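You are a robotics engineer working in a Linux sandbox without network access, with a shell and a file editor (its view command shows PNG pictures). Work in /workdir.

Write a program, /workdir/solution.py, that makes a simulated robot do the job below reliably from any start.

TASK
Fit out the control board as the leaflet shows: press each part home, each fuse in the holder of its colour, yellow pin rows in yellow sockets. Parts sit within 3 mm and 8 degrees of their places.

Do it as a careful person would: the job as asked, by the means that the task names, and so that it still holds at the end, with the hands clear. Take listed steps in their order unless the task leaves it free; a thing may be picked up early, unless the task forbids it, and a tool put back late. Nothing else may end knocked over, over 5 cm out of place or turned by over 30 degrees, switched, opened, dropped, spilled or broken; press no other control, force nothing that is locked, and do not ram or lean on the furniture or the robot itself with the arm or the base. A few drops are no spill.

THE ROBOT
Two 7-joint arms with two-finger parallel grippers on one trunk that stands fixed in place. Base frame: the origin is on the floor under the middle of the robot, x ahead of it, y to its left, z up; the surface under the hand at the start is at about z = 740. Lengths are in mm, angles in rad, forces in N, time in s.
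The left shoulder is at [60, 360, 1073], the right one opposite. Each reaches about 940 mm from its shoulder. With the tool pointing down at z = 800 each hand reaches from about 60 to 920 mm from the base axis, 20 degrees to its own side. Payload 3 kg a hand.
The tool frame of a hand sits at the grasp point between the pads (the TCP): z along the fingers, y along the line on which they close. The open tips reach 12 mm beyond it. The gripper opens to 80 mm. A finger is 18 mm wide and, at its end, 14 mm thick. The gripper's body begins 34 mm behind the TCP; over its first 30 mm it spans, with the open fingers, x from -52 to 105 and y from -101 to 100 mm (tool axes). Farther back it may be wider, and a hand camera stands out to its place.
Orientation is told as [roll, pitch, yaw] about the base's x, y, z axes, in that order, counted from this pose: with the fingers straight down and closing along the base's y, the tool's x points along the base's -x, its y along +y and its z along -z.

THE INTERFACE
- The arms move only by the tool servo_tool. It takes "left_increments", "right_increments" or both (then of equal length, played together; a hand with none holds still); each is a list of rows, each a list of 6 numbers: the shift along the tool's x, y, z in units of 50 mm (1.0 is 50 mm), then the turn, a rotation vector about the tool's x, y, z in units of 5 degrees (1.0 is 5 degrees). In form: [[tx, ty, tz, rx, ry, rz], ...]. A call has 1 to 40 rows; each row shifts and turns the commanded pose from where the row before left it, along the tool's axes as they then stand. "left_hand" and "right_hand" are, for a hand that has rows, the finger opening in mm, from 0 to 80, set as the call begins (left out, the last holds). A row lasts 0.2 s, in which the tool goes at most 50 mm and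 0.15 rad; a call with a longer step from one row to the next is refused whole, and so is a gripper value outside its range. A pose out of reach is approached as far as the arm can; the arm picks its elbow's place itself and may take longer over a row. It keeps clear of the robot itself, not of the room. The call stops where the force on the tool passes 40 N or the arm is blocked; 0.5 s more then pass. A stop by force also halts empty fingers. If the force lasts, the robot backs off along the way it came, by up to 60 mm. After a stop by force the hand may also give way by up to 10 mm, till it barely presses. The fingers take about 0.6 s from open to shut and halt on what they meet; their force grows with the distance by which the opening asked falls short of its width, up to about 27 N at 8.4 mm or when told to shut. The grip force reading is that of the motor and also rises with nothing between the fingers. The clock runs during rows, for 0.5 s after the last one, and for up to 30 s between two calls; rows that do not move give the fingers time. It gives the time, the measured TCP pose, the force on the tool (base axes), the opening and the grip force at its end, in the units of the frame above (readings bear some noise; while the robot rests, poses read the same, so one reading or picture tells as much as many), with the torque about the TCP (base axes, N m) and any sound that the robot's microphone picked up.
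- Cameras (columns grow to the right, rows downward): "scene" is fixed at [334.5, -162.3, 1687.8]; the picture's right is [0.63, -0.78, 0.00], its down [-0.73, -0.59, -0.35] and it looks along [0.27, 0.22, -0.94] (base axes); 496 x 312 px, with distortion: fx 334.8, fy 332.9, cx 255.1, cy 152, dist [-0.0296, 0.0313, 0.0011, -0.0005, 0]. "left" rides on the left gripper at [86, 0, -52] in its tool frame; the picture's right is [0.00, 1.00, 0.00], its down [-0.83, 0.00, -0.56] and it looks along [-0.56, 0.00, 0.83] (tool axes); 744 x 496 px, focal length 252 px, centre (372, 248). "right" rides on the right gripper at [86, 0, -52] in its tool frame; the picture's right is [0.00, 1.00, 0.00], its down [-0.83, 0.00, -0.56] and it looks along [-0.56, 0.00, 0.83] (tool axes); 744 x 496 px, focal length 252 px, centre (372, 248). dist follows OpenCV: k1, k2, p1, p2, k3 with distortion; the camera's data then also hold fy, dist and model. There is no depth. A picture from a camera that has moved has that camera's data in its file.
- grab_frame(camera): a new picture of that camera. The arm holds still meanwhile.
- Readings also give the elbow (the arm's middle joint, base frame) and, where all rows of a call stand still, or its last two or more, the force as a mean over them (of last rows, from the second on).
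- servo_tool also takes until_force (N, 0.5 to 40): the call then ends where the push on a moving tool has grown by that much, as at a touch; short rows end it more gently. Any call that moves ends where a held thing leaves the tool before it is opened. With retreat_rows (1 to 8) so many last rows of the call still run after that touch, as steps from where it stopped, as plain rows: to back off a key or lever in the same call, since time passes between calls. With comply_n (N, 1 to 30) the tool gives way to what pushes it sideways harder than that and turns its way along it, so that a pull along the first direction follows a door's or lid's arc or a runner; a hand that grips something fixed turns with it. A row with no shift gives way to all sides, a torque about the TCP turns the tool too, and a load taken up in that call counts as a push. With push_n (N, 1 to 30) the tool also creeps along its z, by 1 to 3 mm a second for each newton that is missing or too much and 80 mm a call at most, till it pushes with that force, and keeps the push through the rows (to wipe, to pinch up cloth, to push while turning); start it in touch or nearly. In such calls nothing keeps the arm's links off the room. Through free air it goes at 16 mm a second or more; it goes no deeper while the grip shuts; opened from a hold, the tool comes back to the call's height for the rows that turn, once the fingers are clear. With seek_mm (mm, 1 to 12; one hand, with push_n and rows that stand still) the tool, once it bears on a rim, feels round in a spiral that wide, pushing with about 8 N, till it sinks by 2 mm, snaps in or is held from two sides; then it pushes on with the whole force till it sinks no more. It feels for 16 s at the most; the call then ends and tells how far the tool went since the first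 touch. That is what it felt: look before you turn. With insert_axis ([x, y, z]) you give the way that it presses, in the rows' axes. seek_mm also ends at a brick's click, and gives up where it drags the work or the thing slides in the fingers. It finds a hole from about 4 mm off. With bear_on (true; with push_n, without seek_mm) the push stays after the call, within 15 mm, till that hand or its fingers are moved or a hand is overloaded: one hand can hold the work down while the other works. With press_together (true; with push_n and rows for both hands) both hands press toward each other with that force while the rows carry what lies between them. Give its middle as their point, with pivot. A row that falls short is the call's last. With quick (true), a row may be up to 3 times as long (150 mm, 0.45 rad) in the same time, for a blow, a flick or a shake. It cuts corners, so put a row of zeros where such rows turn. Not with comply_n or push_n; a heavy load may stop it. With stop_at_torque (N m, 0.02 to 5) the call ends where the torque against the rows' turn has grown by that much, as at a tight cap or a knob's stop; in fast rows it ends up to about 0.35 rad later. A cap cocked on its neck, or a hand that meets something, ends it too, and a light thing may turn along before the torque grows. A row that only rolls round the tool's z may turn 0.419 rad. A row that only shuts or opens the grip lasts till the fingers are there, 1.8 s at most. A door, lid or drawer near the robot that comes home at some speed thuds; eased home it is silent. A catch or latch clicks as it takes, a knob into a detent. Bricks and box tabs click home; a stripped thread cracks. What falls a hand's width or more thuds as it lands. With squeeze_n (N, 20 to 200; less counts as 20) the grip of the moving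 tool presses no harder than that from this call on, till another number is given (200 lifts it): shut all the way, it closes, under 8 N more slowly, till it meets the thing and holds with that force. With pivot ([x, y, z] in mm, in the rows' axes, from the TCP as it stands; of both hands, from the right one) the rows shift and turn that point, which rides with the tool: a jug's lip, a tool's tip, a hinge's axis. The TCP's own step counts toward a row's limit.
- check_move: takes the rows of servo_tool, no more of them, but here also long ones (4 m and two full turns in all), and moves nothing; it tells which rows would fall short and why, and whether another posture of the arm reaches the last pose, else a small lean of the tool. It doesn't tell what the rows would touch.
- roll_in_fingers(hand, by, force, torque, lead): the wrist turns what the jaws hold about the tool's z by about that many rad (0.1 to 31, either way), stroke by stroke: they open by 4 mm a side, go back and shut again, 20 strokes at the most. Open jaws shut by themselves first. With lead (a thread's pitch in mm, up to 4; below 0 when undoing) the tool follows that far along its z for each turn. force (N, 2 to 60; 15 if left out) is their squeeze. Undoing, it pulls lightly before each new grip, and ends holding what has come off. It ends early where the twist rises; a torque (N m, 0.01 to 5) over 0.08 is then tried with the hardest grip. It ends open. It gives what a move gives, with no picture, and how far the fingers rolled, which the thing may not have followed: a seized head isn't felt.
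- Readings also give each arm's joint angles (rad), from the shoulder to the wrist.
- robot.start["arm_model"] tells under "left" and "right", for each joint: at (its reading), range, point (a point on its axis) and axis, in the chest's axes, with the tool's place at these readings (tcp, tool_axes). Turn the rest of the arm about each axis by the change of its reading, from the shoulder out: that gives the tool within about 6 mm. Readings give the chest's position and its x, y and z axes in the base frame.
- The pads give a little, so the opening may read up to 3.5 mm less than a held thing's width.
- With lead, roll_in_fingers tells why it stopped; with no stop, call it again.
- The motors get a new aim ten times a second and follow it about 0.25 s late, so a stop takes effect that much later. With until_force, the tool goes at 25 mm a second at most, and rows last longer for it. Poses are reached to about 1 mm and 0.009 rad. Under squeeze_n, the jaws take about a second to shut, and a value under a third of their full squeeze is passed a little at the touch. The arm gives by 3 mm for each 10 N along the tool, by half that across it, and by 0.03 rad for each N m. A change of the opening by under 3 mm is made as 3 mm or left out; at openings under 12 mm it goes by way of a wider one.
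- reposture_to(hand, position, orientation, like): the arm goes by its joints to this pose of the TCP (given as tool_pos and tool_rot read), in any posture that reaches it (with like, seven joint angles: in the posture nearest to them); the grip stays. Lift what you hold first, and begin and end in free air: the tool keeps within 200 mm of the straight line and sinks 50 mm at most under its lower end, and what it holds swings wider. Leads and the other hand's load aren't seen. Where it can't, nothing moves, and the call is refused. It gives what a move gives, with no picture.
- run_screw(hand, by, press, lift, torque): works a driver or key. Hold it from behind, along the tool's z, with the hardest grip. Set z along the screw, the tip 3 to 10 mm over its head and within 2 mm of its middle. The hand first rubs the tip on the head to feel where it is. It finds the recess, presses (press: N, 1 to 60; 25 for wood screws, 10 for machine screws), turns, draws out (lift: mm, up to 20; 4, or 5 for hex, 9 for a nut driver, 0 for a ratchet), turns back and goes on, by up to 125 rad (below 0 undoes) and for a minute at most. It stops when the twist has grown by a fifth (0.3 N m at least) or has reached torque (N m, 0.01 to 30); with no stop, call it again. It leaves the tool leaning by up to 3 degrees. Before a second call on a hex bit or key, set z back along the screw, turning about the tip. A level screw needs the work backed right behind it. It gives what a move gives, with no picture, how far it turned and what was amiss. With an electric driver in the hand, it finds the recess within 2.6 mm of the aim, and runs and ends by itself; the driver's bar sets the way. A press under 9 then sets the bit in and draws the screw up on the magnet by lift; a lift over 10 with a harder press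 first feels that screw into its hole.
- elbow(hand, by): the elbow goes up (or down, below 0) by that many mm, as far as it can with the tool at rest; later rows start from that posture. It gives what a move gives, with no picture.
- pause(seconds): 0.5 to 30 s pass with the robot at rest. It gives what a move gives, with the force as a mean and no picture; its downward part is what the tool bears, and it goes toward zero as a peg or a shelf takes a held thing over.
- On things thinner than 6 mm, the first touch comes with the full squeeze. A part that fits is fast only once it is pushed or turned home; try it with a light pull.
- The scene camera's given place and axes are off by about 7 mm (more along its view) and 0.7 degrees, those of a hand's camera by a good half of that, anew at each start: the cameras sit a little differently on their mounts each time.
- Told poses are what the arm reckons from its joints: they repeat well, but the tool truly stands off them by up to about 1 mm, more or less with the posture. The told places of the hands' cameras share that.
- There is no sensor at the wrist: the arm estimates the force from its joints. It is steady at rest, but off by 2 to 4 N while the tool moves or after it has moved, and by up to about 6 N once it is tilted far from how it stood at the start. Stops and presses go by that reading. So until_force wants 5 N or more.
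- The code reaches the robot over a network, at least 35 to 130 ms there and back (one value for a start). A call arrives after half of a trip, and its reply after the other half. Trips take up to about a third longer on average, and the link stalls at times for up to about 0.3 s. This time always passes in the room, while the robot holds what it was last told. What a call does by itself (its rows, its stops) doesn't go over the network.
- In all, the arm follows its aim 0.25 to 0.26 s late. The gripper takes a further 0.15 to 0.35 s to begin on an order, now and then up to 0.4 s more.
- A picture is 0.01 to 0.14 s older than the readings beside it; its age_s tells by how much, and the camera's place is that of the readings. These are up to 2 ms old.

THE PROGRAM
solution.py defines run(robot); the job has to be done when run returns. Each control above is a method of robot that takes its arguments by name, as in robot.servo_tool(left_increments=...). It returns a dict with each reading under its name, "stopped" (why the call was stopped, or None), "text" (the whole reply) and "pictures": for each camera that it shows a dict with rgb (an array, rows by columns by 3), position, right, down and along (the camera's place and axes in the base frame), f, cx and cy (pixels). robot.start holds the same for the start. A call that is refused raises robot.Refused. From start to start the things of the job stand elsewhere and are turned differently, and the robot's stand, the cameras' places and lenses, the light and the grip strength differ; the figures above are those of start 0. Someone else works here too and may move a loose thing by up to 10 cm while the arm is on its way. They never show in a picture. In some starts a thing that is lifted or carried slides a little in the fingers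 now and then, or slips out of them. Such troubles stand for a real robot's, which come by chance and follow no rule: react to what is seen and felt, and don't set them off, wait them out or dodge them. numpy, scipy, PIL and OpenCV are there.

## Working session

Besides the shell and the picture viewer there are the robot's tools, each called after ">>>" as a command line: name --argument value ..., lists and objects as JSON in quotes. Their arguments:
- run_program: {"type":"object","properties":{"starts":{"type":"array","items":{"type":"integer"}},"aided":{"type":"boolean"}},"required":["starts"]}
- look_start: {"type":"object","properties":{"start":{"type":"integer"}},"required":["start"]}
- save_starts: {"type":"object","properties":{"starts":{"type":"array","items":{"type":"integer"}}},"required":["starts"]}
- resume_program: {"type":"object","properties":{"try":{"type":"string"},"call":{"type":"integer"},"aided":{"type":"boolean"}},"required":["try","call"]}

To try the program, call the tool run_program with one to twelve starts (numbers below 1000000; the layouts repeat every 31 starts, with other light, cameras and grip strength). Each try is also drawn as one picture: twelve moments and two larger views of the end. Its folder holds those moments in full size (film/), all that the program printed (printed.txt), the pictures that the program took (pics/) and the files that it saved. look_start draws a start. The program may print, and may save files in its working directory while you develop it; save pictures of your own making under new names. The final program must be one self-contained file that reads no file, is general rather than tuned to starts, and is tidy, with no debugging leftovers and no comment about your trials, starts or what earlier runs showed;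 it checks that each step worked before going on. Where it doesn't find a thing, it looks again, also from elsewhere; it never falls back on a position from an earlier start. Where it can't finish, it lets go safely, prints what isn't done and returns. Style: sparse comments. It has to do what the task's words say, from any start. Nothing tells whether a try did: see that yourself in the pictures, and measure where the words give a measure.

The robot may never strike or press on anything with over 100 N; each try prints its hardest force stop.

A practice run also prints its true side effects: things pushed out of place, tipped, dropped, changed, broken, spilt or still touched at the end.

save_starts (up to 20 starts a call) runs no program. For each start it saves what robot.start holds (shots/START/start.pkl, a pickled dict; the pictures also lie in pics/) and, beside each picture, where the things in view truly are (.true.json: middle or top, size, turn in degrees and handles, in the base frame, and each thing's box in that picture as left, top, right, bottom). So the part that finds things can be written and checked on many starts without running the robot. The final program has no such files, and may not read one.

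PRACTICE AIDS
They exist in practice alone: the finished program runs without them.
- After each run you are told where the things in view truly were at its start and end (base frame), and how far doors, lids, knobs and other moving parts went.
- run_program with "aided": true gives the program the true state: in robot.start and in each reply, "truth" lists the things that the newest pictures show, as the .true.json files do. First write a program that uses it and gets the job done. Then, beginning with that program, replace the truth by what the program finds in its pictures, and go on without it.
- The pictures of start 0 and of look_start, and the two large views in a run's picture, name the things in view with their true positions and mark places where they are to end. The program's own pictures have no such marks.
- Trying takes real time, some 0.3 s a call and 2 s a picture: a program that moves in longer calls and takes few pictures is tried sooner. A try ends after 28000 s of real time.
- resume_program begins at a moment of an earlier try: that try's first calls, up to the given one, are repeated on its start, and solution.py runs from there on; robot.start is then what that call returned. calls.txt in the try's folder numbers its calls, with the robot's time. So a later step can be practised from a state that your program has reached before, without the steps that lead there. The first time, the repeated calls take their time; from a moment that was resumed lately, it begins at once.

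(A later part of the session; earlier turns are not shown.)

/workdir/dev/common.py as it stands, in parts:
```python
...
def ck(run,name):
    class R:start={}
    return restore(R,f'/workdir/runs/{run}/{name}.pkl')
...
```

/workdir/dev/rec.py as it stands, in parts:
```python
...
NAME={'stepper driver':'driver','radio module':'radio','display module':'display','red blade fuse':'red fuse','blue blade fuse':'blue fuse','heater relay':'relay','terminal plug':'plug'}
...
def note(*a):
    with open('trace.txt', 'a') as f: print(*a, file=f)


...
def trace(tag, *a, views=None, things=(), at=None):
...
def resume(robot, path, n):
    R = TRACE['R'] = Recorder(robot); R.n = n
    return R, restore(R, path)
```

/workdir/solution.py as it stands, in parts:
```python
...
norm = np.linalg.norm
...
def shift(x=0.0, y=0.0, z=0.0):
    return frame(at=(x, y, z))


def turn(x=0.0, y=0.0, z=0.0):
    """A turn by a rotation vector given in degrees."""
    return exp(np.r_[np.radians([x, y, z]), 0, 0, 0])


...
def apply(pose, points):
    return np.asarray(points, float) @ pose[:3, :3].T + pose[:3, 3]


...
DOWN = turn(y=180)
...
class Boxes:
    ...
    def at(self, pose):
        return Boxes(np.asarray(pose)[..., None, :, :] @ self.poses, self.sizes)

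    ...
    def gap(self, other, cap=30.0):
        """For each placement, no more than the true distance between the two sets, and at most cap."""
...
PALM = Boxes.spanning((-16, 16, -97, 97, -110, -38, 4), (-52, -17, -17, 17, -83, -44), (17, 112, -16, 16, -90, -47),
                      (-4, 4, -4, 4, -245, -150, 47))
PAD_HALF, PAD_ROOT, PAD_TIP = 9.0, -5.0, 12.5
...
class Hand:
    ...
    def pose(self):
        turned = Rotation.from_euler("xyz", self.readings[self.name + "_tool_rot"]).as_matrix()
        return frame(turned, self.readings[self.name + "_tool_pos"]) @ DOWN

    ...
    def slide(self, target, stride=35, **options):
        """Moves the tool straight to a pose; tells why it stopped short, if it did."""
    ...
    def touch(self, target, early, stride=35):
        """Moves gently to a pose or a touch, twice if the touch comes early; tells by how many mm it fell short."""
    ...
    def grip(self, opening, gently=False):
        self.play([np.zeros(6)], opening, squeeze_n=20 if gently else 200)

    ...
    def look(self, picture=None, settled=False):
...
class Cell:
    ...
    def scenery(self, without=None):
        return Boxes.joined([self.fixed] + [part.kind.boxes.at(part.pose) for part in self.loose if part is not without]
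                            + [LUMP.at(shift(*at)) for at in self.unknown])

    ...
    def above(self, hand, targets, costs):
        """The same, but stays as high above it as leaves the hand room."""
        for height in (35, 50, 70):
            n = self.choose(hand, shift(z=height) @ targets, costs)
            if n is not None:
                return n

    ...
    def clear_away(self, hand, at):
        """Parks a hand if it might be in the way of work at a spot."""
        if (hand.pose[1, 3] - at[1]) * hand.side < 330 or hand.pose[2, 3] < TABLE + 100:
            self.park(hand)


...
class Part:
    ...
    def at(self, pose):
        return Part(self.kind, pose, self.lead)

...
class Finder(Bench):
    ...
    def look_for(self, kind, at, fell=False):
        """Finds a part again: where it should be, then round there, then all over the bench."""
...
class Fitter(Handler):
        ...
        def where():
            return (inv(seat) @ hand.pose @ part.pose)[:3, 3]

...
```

```bash
cd /workdir && cat build.sh; cat src/30_boxes.py | sed -n 1,95p; ls runs/042_start18/ck*.pkl runs/042_start19/ck*.pkl runs/040_start13/ck* runs/041_start12/ck* | tr '\n' ' '; sed -n 8,32p src/15_models.py
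```

```text
#!/bin/sh
# build.sh [dev files...]: solution.py = src/*.py + the given files
cat src/*.py "$@" > solution.py


# ---------------------------------------------------------------- keeping clear

class Boxes:
    """Boxes with rounded edges; poses may have a leading axis for many placements of the same set."""

    def __init__(self, poses, sizes):
        self.poses, self.sizes = np.asarray(poses, float), np.asarray(sizes, float)

    @staticmethod
    def spanning(*spans):
        """Each span is x0, x1, y0, y1, z0, z1 and perhaps a radius that is added all round."""
        spans = np.array([(*span, 0)[:7] for span in spans], float)
        low, high = spans[:, 0:6:2], spans[:, 1:6:2]
        return Boxes([shift(*middle) for middle in (low + high) / 2], np.c_[abs(high - low) / 2, spans[:, 6]])

    @staticmethod
    def around(shape):
        """The solids of a shape; rows of pins and fins count as one."""
        rows = {}
        for low, high in zip(shape.low, shape.high):
            if high[2] > low[2]:
                rows.setdefault((low[0], high[0], low[2], high[2]), []).extend((low[1], high[1]))
        return Boxes.spanning(*((x0, x1, min(ys), max(ys), z0, z1) for (x0, x1, z0, z1), ys in rows.items()))

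    @staticmethod
    def joined(sets):
        lead = np.broadcast_shapes(*(s.poses.shape[:-3] for s in sets))
        poses = [np.broadcast_to(s.poses, lead + s.poses.shape[-3:]) for s in sets]
        sizes = [np.broadcast_to(s.sizes, lead + s.sizes.shape[-2:]) for s in sets]
        return Boxes(np.concatenate(poses, -3), np.concatenate(sizes, -2))

    def __add__(self, other):
        return Boxes.joined([self, other])

    def __getitem__(self, index):
        return Boxes(self.poses[index], self.sizes[index] if self.sizes.ndim > 2 else self.sizes)

    def at(self, pose):
        return Boxes(np.asarray(pose)[..., None, :, :] @ self.poses, self.sizes)

    def grown(self, margin):
        return Boxes(self.poses, self.sizes + (0, 0, 0, margin))

    def gap(self, other, cap=30.0):
        """For each placement, no more than the true distance between the two sets, and at most cap."""
        both = self + other
        k = self.poses.shape[-3]
        poses, sizes = both.poses.reshape(-1, *both.poses.shape[-3:]), both.sizes.reshape(-1, *both.sizes.shape[-2:])
        reach = norm(sizes[..., :3], axis=-1) + sizes[..., 3]
        middles = poses[..., :3, 3].astype(np.float32)
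        spread = norm(middles[:, :k, None] - middles[:, None, k:], axis=-1)
        n, i, j = np.nonzero(spread - reach[:, :k, None] - reach[:, None, k:] < cap)
        a, b, ha, hb = poses[n, i], poses[n, j + k], sizes[n, i], sizes[n, j + k]
        line = b[:, :3, 3] - a[:, :3, 3]
        t, s = np.einsum("nij,ni->nj", a[:, :3, :3], line), np.einsum("nij,ni->nj", b[:, :3, :3], line)
        rough = np.maximum(norm(np.maximum(abs(t) - ha[:, :3], 0), axis=1) - norm(hb[:, :3], axis=1),
                           norm(np.maximum(abs(s) - hb[:, :3], 0), axis=1) - norm(ha[:, :3], axis=1))
        rims = ha[:, 3] + hb[:, 3]
        near = rough - rims < cap
        n, a, b, ha, hb, t, s, rough, rims = (v[near] for v in (n, a, b, ha[:, :3], hb[:, :3], t, s, rough, rims))
        rot = a[:, :3, :3].transpose(0, 2, 1) @ b[:, :3, :3]
        size, p, q = abs(rot), [1, 2, 0], [2, 0, 1]
        faces = np.c_[abs(t) - ha - (size * hb[:, None]).sum(2), abs(s) - hb - (size * ha[..., None]).sum(1)]
        edges = (abs(t[:, q, None] * rot[:, p] - t[:, p, None] * rot[:, q]) - ha[:, p, None] * size[:, q]
                 - ha[:, q, None] * size[:, p] - hb[:, None, p] * size[..., q] - hb[:, None, q] * size[..., p])
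        length = np.sqrt(np.maximum(1 - rot * rot, 0))
        edges = np.where(length > 0.01, edges / np.maximum(length, 0.01), -1e9).reshape(-1, 9)
        out = np.full(len(poses), float(cap))
        np.minimum.at(out, n, np.c_[faces, edges, np.where(rough > 0, rough, -1e9)].max(1) - rims)
        return out.reshape(both.poses.shape[:-3])


PALM = Boxes.spanning((-16, 16, -97, 97, -110, -38, 4), (-52, -17, -17, 17, -83, -44), (17, 112, -16, 16, -90, -47),
                      (-4, 4, -4, 4, -245, -150, 47))


PAD_HALF, PAD_ROOT, PAD_TIP = 9.0, -5.0, 12.5
STANDOFF = 32.0


def finger_boxes(narrow, wide=None, swept=False):
    """The room that the fingers take at any opening from narrow to wide; swept adds the pads' way in."""
    inner = np.asarray(narrow, float)[..., None] / 2
    outer = inner if wide is None else np.asarray(wide, float)[..., None] / 2
    half, y0, y1, z0, z1 = np.array([(PAD_HALF, 0, 14.5, -34 if swept else PAD_ROOT, PAD_TIP), (9.5, 7, 20.5, -13, -5),
                                     (10.5, 9, 26.5, -34, -13)] * 2).T
    y0, y1 = np.broadcast_arrays(y0 + inner, y1 + outer)
    poses, sizes = np.tile(np.eye(4), y0.shape + (1, 1)), np.zeros(y0.shape + (4,))
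    poses[..., 1, 3], poses[..., 2, 3] = (y0 + y1) / 2 * np.repeat([1, -1], 3), (z0 + z1) / 2
    sizes[..., 0], sizes[..., 1], sizes[..., 2] = half, (y1 - y0) / 2, (z1 - z0) / 2
    return Boxes(poses, sizes)
runs/040_start13/ck518.pkl runs/041_start12/ck585.pkl runs/042_start18/ck1007.pkl runs/042_start18/ck1073.pkl runs/042_start18/ck1132.pkl runs/042_start18/ck243.pkl runs/042_start18/ck308.pkl runs/042_start18/ck386.pkl runs/042_start18/ck449.pkl runs/042_start18/ck591.pkl runs/042_start18/ck635.pkl runs/042_start18/ck720.pkl runs/042_start18/ck786.pkl runs/042_start18/ck879.pkl runs/042_start18/ck942.pkl runs/042_start19/ck196.pkl runs/042_start19/ck257.pkl runs/042_start19/ck319.pkl runs/042_start19/ck390.pkl runs/042_start19/ck484.pkl runs/042_start19/ck547.pkl runs/042_start19/ck609.pkl runs/042_start19/ck672.pkl runs/042_start19/ck733.pkl runs/042_start19/ck771.pkl runs/042_start19/ck826.pkl runs/042_start19/ck891.pkl runs/042_start19/ck976.pkl     for x, paint in ((-half, "yellow"), (half, "black")):
        prisms += [block(x, 0, 2.26, count * 2.54, 0, low, paint),
                   block(x, 0, 2.06, count * 2.54, high, high + 0.5, paint)]
        prisms += [block(x, (k - (count - 1) / 2) * 2.54, pin, pin, -long, 0, "gold") for k in range(count)]
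    return prisms


def driver(root=6.73, wide=8.8, deep=13.86, fin=0.98):
    fins = [block(0, k * (deep - fin), wide, fin, root, 15.5, "navy") for k in np.linspace(-1, 1, 6) / 2]
    return headers(6.35, 8) + [
        block(0, 0, 15.33, 20.29, *CARD, "white"), block(0, 0, wide, deep, CARD[1], root, "navy")] + fins


def radio():
    return headers(8.89, 8) + [
        block(0, 0, 20.3, 25.41, *CARD, "purple"), block(0, -2.97, 13.14, 15.95, CARD[1], 7.1, "steel"),
        block(0, 9.35, 13.45, 5.04, CARD[1], CARD[1], "copper")]


def display(top=8.49):
    return headers(16.51, 4) + [
        block(0, 0, 36.36, 25.51, *CARD, "wine"), block(0, 0, 28.02, 22.13, CARD[1], top, "white"),
        block(0, 0, 24.68, 17.67, top, top, "screen")]
```

```bash
cd /workdir && export OMP_NUM_THREADS=1 && cat > dev/e_top.py <<'E'
def tr(R,part):
    t=min((t for t in R.truth if t['name'] in NAME),key=lambda t:norm(t['centre']-part.middle));k=[t for t in R.truth if 'kit' in t['name']]
    return t['centre'],t['yaw'],t['tilt'],[(t['centre'],t['yaw']) for t in k]
def top_drag(R,b,part,dx,dy,angle,aside):
    kind=part.kind;obstacles=b.scenery(part)
    top=np.r_[apply(part.pose,kind.weight)[:2],apply(part.pose,kind.shape.verts)[:,2].max()]
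    def move(s):return shift(*top+np.array([dx,dy,0])*s)@turn(z=angle*s)@shift(*-top)
    tools=np.array([shift(*top+(aside,0,PAD_TIP))@turn(z=yaw)@DOWN for yaw in range(0,360,5)])
    for hand in b.hands:
        room=np.min([PALM.at(move(s)@tools).gap(obstacles) for s in (0,.5,1)],0)
        b.clear_away(hand.other,top);hand.grip(0)
        note('room',room.max())
        n=b.above(hand,tools,np.where(room>2,30-room,np.inf))
        if n is not None:break
    else:return note('no way')
    hand.look();note('before',tr(R,part),part.middle)
    short=hand.touch(shift(z=-6)@tools[n],8,3);note('touch',short,hand.force,hand.pose[:3,3]-tools[n][:3,3])
    start=hand.pose
    for s in (.5,1):
        hand.slide(move(s)@start,4);note('drag',hand.force,hand.pose[:3,3]-tools[n][:3,3])
    hand.move(shift(z=35)@hand.pose)
    v=hand.look();trace('dragged',views=[v],things=[(kind.shape,move(1)@part.pose)]);note('after',dx,dy,angle,tr(R,part))
    b.loose.remove(part);b.look_for(kind,apply(move(1),part.middle))
def run(robot):
    R,b=resume(robot,CK[0],int(CK[0].split('ck')[-1][:-4]))
    def drv():return [p for p in b.loose if p.kind.name=='driver'][0]
    for dx,dy,angle,aside in ((8,0,45,4),(0,0,-45,0),(-6,10,0,0),(6,0,-45,4),(0,0,45,0)):
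        top_drag(R,b,drv(),dx,dy,angle,aside)
    print(open('trace.txt').read())
E
./build.sh dev/rec.py dev/e_top.py; echo "CK=['/workdir/runs/042_start18/ck449.pkl']" >> solution.py; python3 - <<'E'
exec(open('/workdir/dev/common.py').read())
b=ck('042_start18','ck449');print(b.board,b.foot,[(p.kind.name,p.middle) for p in b.loose])
p=[p for p in b.loose if p.kind.name=='driver'][0];print(p.pose,apply(p.pose,p.kind.shape.verts).min(0),apply(p.pose,p.kind.shape.verts).max(0))
E
```

```text
[[  0.     1.     0.   604.36]
 [ -1.     0.     0.     9.94]
 [  0.    -0.     1.   766.03]
 [  0.     0.     0.     1.  ]] [[  0.01   1.     0.   758.84]
 [ -1.     0.01   0.    70.36]
 [  0.    -0.     1.   739.83]
 [  0.     0.     0.     1.  ]] [('plug', array([ 566.18, -236.32,  759.63])), ('blue fuse', array([ 561.91, -150.2 ,  756.13])), ('red fuse', array([685.65, -87.81, 756.13])), ('driver', array([729.59,  19.63, 749.51])), ('plug', array([517.22,  57.89, 759.63])), ('display', array([738.99, 206.71, 746.96])), ('plug', array([527.67, 208.4 , 759.63])), ('radio', array([637.41, 149.86, 760.27])), ('relay', array([ 484.22, -228.  ,  752.93]))]
[[  1.    -0.01   0.05 729.36]
 [ -0.05  -0.29   0.96  14.98]
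 [ -0.    -0.96  -0.29 750.9 ]
 [  0.     0.     0.     1.  ]] [721.68   6.5  739.83] [737.36  32.01 761.33]
```

>>> resume_program --try "042_start18" --call 449 --aided true

```text
start 18: the program ran to its end; ended at 1095 s after 93 calls; force stops 0; side effects: none; picture: runs/044_start18/film.png
truly, at the start (base frame, mm): stepper driver middle [730.0, 20.0, 750.0], turned -2.0 degrees; stepper driver middle [715.0, 142.0, 758.0], turned 0.0 degrees; stepper driver middle [613.0, 214.0, 761.0], turned 27.0 degrees; stepper driver middle [618.0, -109.0, 761.0], turned 100.0 degrees; radio module middle [638.0, 150.0, 761.0], turned -177.0 degrees; display module middle [739.0, 207.0, 747.0], turned 81.0 degrees; red blade fuse middle [687.0, -88.0, 756.0], turned 97.0 degrees; blue blade fuse middle [562.0, -151.0, 756.0], turned -12.0 degrees; heater relay middle [485.0, -229.0, 755.0], turned 134.0 degrees; terminal plug middle [529.0, 208.0, 760.0], turned -143.0 degrees; terminal plug middle [567.0, -237.0, 760.0], turned 65.0 degrees; terminal plug middle [518.0, 58.0, 760.0], turned 12.0 degrees; control board middle [605.0, 10.0, 765.0], turned -90.0 degrees; teal t-shirt middle [592.0, -483.0, 784.0], its own corners (two of the hem, then the upper outer ends) [[600.0, -577.0, 743.0], [573.0, -473.0, 742.0], [721.0, -564.0, 752.0], [533.0, -552.0, 741.0]], the middle of its top edge [625.0, -373.0, 745.0], 12% lying open; control kit board middle [605.0, 10.0, 753.0], turned -90.0 degrees; controller leaflet middle [855.0, 74.0, 873.0], turned -89.0 degrees
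truly, at the end (base frame, mm): stepper driver middle [735.0, 26.0, 750.0], turned -36.0 degrees; stepper driver middle [637.0, 41.0, 779.0], turned -90.0 degrees; stepper driver middle [637.0, 12.0, 779.0], turned -90.0 degrees; stepper driver middle [637.0, 70.0, 779.0], turned -90.0 degrees; radio module middle [638.0, 150.0, 761.0], turned -177.0 degrees; display module middle [739.0, 207.0, 747.0], turned 81.0 degrees; red blade fuse middle [687.0, -88.0, 756.0], turned 97.0 degrees; blue blade fuse middle [563.0, -150.0, 756.0], turned -11.0 degrees; heater relay middle [484.0, -229.0, 755.0], turned 136.0 degrees; terminal plug middle [529.0, 208.0, 760.0], turned -143.0 degrees; terminal plug middle [567.0, -237.0, 760.0], turned 65.0 degrees; terminal plug middle [518.0, 58.0, 760.0], turned 12.0 degrees; control board middle [605.0, 10.0, 765.0], turned -90.0 degrees; control kit board middle [605.0, 10.0, 753.0], turned -90.0 degrees; controller leaflet middle [855.0, 74.0, 873.0], turned -89.0 degrees; teal t-shirt middle [592.0, -483.0, 784.0], its own corners (two of the hem, then the upper outer ends) [[600.0, -577.0, 743.0], [573.0, -473.0, 742.0], [721.0, -564.0, 752.0], [533.0, -552.0, 741.0]], the middle of its top edge [625.0, -373.0, 745.0], 12% lying open
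room 12.240642310425613
before ([730.0, 20.0, 750.0], -2.0, 105, [([605.0, 10.0, 753.0], -90.0)]) [729.59  19.63 749.51]
touch 5.366209233287446 [-0.1 -0.6  0.9] [-0.02  0.09 -0.63]
drag [-1.1  0.2  1.5] [ 3.48  1.39 -0.53]
drag [ 1.  -0.7  0.5] [ 6.98  2.59 -0.43]
461 dragged | true [-4.9  2.9 -5.8] -1.6
after 8 0 45 ([730.0, 20.0, 750.0], 0.0, 105, [([605.0, 10.0, 753.0], -90.0)])
470 inspect [738.  20. 746.] driver 0.93 1000.0 | true [-0.1  0.7  0.8] -1.6
room 17.107203223512556
before ([730.0, 20.0, 750.0], 0.0, 105, [([605.0, 10.0, 753.0], -90.0)]) [729.35  19.39 749.51]
touch 5.164115273039599 [2.2 1.2 1.5] [ 0.14 -0.18 -0.83]
drag [ 0.9  0.2 -0.1] [-0.26  0.22 -0.73]
drag [1.9 0.1 0.1] [-0.26  0.22 -0.63]
480 dragged | true [0.1 0.8 1. ] -1.6
after 0 0 -45 ([730.0, 20.0, 750.0], -2.0, 105, [([605.0, 10.0, 753.0], -90.0)])
488 inspect [729.  20. 746.] driver 1.02 1000.0 | true [-0.1  0.5  0.6] -1.6
room 26.29954736868798
before ([730.0, 20.0, 750.0], -2.0, 105, [([605.0, 10.0, 753.0], -90.0)]) [729.66  19.48 749.51]
touch 5.367684487078754 [ 1.8 -0.8  1.8] [ 0.4   0.34 -0.63]
drag [ 2.9 -0.7  1.5] [-2.8   4.84 -0.53]
drag [1.6 0.  0.5] [-5.6  10.84 -0.63]
498 dragged | true [ 3.5 -6.5  5.4] -1.6
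after -6 10 0 ([730.0, 23.0, 750.0], -1.0, 105, [([605.0, 10.0, 753.0], -90.0)])
505 inspect [724.  29. 746.] driver 1.03 1000.0 | true [0.  0.  0.8] -1.6
room 13.751688817022767
before ([730.0, 23.0, 750.0], -1.0, 105, [([605.0, 10.0, 753.0], -90.0)]) [729.39  22.92 749.51]
touch 4.957553885566459 [ 1.6 -1.2  0.5] [ 0.78 -0.3  -1.03]
drag [-0.1  2.2  3.2] [ 3.28 -1.5  -0.93]
drag [-1.6  1.1  2.4] [ 5.08 -3.3  -0.93]
515 dragged | true [-0.9  2.7 -0.4] -1.6
after 6 0 -45 ([735.0, 26.0, 750.0], -39.0, 105, [([605.0, 10.0, 753.0], -90.0)])
524 inspect [735.  23. 746.] driver 1.25 1000.0 | true [-0.3  0.1  0.4] -1.6
room 12.16372268619962
before ([735.0, 26.0, 750.0], -39.0, 105, [([605.0, 10.0, 753.0], -90.0)]) [734.88  25.91 749.51]
touch 5.46989988014107 [1.8 0.7 1.5] [-0.23 -0.73 -0.53]
drag [ 0.5 -0.6  0.5] [ 0.07 -0.33 -0.23]
drag [0.7 2.1 0.1] [ 0.27 -0.53 -0.33]
534 dragged | true [-0.5  0.4  0.1] -1.6
after 0 0 45 ([735.0, 26.0, 750.0], -36.0, 105, [([605.0, 10.0, 753.0], -90.0)])
542 inspect [735.  26. 746.] driver 1.26 1000.0 | true [-0.3 -0.3  0.5] -1.6
```

```bash
cd /workdir && python3 - <<'E'
s=open('dev/e_top.py').read()
s=s.replace("    start=hand.pose\n","    start=shift(z=-deep)@hand.pose;hand.slide(shift(z=-deep)@hand.aim);note('press',deep,hand.force,hand.pose[:3,3]-tools[n][:3,3]);start=hand.aim\n")
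s=s.replace("dx,dy,angle,aside):","dx,dy,angle,aside,deep):").replace("for dx,dy,angle,aside in ((8,0,45,4),(0,0,-45,0),(-6,10,0,0),(6,0,-45,4),(0,0,45,0)):","for dx,dy,angle,aside,deep in ((6,0,45,4,2),(0,0,-45,0,2),(-6,10,0,0,1.5),(6,0,-45,4,1.5),(0,0,-45,0,3),(0,-15,45,0,2)):").replace("dx,dy,angle,aside)\n","dx,dy,angle,aside,deep)\n")
open('dev/e_top.py','w').write(s)
E
./build.sh dev/rec.py dev/e_top.py; echo "CK=['/workdir/runs/042_start18/ck449.pkl']" >> solution.py; python3 -m py_compile solution.py; tail -32 solution.py | head -22
```

```text
    R = TRACE['R'] = Recorder(robot); R.n = n
    return R, restore(R, path)
def tr(R,part):
    t=min((t for t in R.truth if t['name'] in NAME),key=lambda t:norm(t['centre']-part.middle));k=[t for t in R.truth if 'kit' in t['name']]
    return t['centre'],t['yaw'],t['tilt'],[(t['centre'],t['yaw']) for t in k]
def top_drag(R,b,part,dx,dy,angle,aside,deep):
    kind=part.kind;obstacles=b.scenery(part)
    top=np.r_[apply(part.pose,kind.weight)[:2],apply(part.pose,kind.shape.verts)[:,2].max()]
    def move(s):return shift(*top+np.array([dx,dy,0])*s)@turn(z=angle*s)@shift(*-top)
    tools=np.array([shift(*top+(aside,0,PAD_TIP))@turn(z=yaw)@DOWN for yaw in range(0,360,5)])
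    for hand in b.hands:
        room=np.min([PALM.at(move(s)@tools).gap(obstacles) for s in (0,.5,1)],0)
        b.clear_away(hand.other,top);hand.grip(0)
        note('room',room.max())
        n=b.above(hand,tools,np.where(room>2,30-room,np.inf))
        if n is not None:break
    else:return note('no way')
    hand.look();note('before',tr(R,part),part.middle)
    short=hand.touch(shift(z=-6)@tools[n],8,3);note('touch',short,hand.force,hand.pose[:3,3]-tools[n][:3,3])
    start=shift(z=-deep)@hand.pose;hand.slide(shift(z=-deep)@hand.aim);note('press',deep,hand.force,hand.pose[:3,3]-tools[n][:3,3]);start=hand.aim
    for s in (.5,1):
        hand.slide(move(s)@start,4);note('drag',hand.force,hand.pose[:3,3]-tools[n][:3,3])
```

>>> resume_program --try "042_start18" --call 449 --aided true

```text
start 18: the program ran to its end; ended at 1147 s after 120 calls; force stops 0; side effects: none; picture: runs/045_start18/film.png
truly, at the start (base frame, mm): stepper driver middle [730.0, 20.0, 750.0], turned -2.0 degrees; stepper driver middle [715.0, 142.0, 758.0], turned 0.0 degrees; stepper driver middle [613.0, 214.0, 761.0], turned 27.0 degrees; stepper driver middle [618.0, -109.0, 761.0], turned 100.0 degrees; radio module middle [638.0, 150.0, 761.0], turned -177.0 degrees; display module middle [739.0, 207.0, 747.0], turned 81.0 degrees; red blade fuse middle [687.0, -88.0, 756.0], turned 97.0 degrees; blue blade fuse middle [562.0, -151.0, 756.0], turned -12.0 degrees; heater relay middle [485.0, -229.0, 755.0], turned 134.0 degrees; terminal plug middle [529.0, 208.0, 760.0], turned -143.0 degrees; terminal plug middle [567.0, -237.0, 760.0], turned 65.0 degrees; terminal plug middle [518.0, 58.0, 760.0], turned 12.0 degrees; control board middle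 [605.0, 10.0, 765.0], turned -90.0 degrees; teal t-shirt middle [592.0, -483.0, 784.0], its own corners (two of the hem, then the upper outer ends) [[600.0, -577.0, 743.0], [573.0, -473.0, 742.0], [721.0, -564.0, 752.0], [533.0, -552.0, 741.0]], the middle of its top edge [625.0, -373.0, 745.0], 12% lying open; control kit board middle [605.0, 10.0, 753.0], turned -90.0 degrees; controller leaflet middle [855.0, 74.0, 873.0], turned -89.0 degrees
truly, at the end (base frame, mm): stepper driver middle [734.0, 31.0, 750.0], turned -40.0 degrees; stepper driver middle [637.0, 41.0, 779.0], turned -90.0 degrees; stepper driver middle [637.0, 12.0, 779.0], turned -90.0 degrees; stepper driver middle [637.0, 70.0, 779.0], turned -90.0 degrees; radio module middle [638.0, 150.0, 761.0], turned -177.0 degrees; display module middle [739.0, 207.0, 747.0], turned 81.0 degrees; red blade fuse middle [687.0, -88.0, 756.0], turned 97.0 degrees; blue blade fuse middle [563.0, -150.0, 756.0], turned -11.0 degrees; heater relay middle [484.0, -229.0, 755.0], turned 136.0 degrees; terminal plug middle [529.0, 208.0, 760.0], turned -143.0 degrees; terminal plug middle [567.0, -237.0, 760.0], turned 65.0 degrees; terminal plug middle [518.0, 58.0, 760.0], turned 12.0 degrees; controller leaflet middle [855.0, 74.0, 873.0], turned -89.0 degrees; control board middle [605.0, 10.0, 765.0], turned -90.0 degrees; control kit board middle [605.0, 10.0, 753.0], turned -90.0 degrees; teal t-shirt middle [592.0, -483.0, 784.0], its own corners (two of the hem, then the upper outer ends) [[600.0, -577.0, 743.0], [573.0, -473.0, 742.0], [721.0, -564.0, 752.0], [533.0, -552.0, 741.0]], the middle of its top edge [625.0, -373.0, 745.0], 12% lying open
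-1.6
room 12.588980923356104
before ([735.0, 19.0, 750.0], 41.0, 105, [([605.0, 10.0, 753.0], -90.0)]) [735.33  19.39 749.51]
touch 5.462247549089066 [1.8 0.9 2.4] [ 0.13 -0.31 -0.53]
press 2 [ 0.9 -0.4  4.5] [ 0.13 -0.21 -0.63]
drag [1.3 0.1 5.3] [ 0.93  0.09 -1.03]
drag [ 2.8 -3.2  4.3] [ 0.93 -0.11 -1.03]
482 dragged | true [0.1 1.1 1. ] -1.6
after 0 0 -45 ([736.0, 20.0, 750.0], -1.0, 105, [([605.0, 10.0, 753.0], -90.0)])
490 inspect [735.  19. 746.] driver 1.3 1000.0 | true [-0.4 -0.8  0.3] -1.6
room 21.389251701334512
before ([736.0, 20.0, 750.0], -1.0, 105, [([605.0, 10.0, 753.0], -90.0)]) [735.68  19.23 749.51]
touch 5.355216479181676 [1.9 0.2 2.1] [-0.1  -0.92 -0.63]
press 1.5 [ 1.4 -1.2  5.3] [-0.3   0.08 -0.83]
drag [ 3.  -3.2  4.4] [-2.3   4.58 -0.63]
drag [ 2.9 -3.1  4.8] [-5.3   9.18 -0.63]
502 dragged | true [ 0.4 -0.2  1.3] -1.6
after -6 10 0 ([731.0, 29.0, 750.0], 0.0, 105, [([605.0, 10.0, 753.0], -90.0)])
509 inspect [730.  29. 746.] driver 1.38 1000.0 | true [-0.8  0.3 -0.2] -1.6
room 12.173072724697874
before ([731.0, 29.0, 750.0], 0.0, 105, [([605.0, 10.0, 753.0], -90.0)]) [731.28  28.33 749.51]
touch 5.165882926727961 [1.8 0.2 1.3] [ 0.01 -0.02 -0.83]
press 1.5 [2.1 0.1 3.6] [-0.19 -0.42 -1.03]
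drag [-2.   1.3  5.5] [ 2.51 -1.82 -0.93]
drag [0.4 1.8 4.1] [ 4.31 -3.22 -1.33]
520 dragged | true [0.1 4.  1. ] -1.6
after 6 0 -45 ([739.0, 32.0, 750.0], -38.0, 105, [([605.0, 10.0, 753.0], -90.0)])
529 inspect [737.  29. 746.] driver 1.19 1000.0 | true [-0.3 -0.1  0.5] -1.6
room 8.9034815673769
before ([739.0, 32.0, 750.0], -38.0, 105, [([605.0, 10.0, 753.0], -90.0)]) [738.82  32.07 749.51]
touch 5.475395305126781 [-0.1 -0.1  1.9] [ 0.86 -0.01 -0.53]
press 3 [-0.4  0.2  5.2] [ 0.76 -0.51 -0.93]
drag [ 0.6 -2.8  6.7] [ 0.96 -0.81 -1.23]
drag [-0.4  0.   9.4] [ 1.16 -0.71 -1.33]
540 dragged | true [-0.  -0.3  0.8] -1.6
after 0 0 -45 ([739.0, 32.0, 750.0], -83.0, 105, [([605.0, 10.0, 753.0], -90.0)])
548 inspect [739.  33. 746.] driver 1.43 1000.0 | true [-0.6  0.2 -0. ] -1.6
room 8.785950851124952
before ([739.0, 32.0, 750.0], -83.0, 105, [([605.0, 10.0, 753.0], -90.0)]) [738.86  32.34 749.51]
touch 5.467216361069511 [2.2 1.7 1.8] [ 0.46 -0.11 -0.53]
press 2 [0.7 3.1 5.6] [ 0.66 -0.21 -0.63]
drag [0.9 3.6 7.3] [ 1.36 -5.31  0.57]
drag [ 1.6  2.2 11.7] [  1.16 -15.81   3.07]
560 dragged
after 0 -15 45 ([734.0, 31.0, 750.0], -40.0, 105, [([605.0, 10.0, 753.0], -90.0)])
569 inspect [739.  17. 746.] driver 0.78 1000.0 | true [-0.7  0.  -0.3] -1.6
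```

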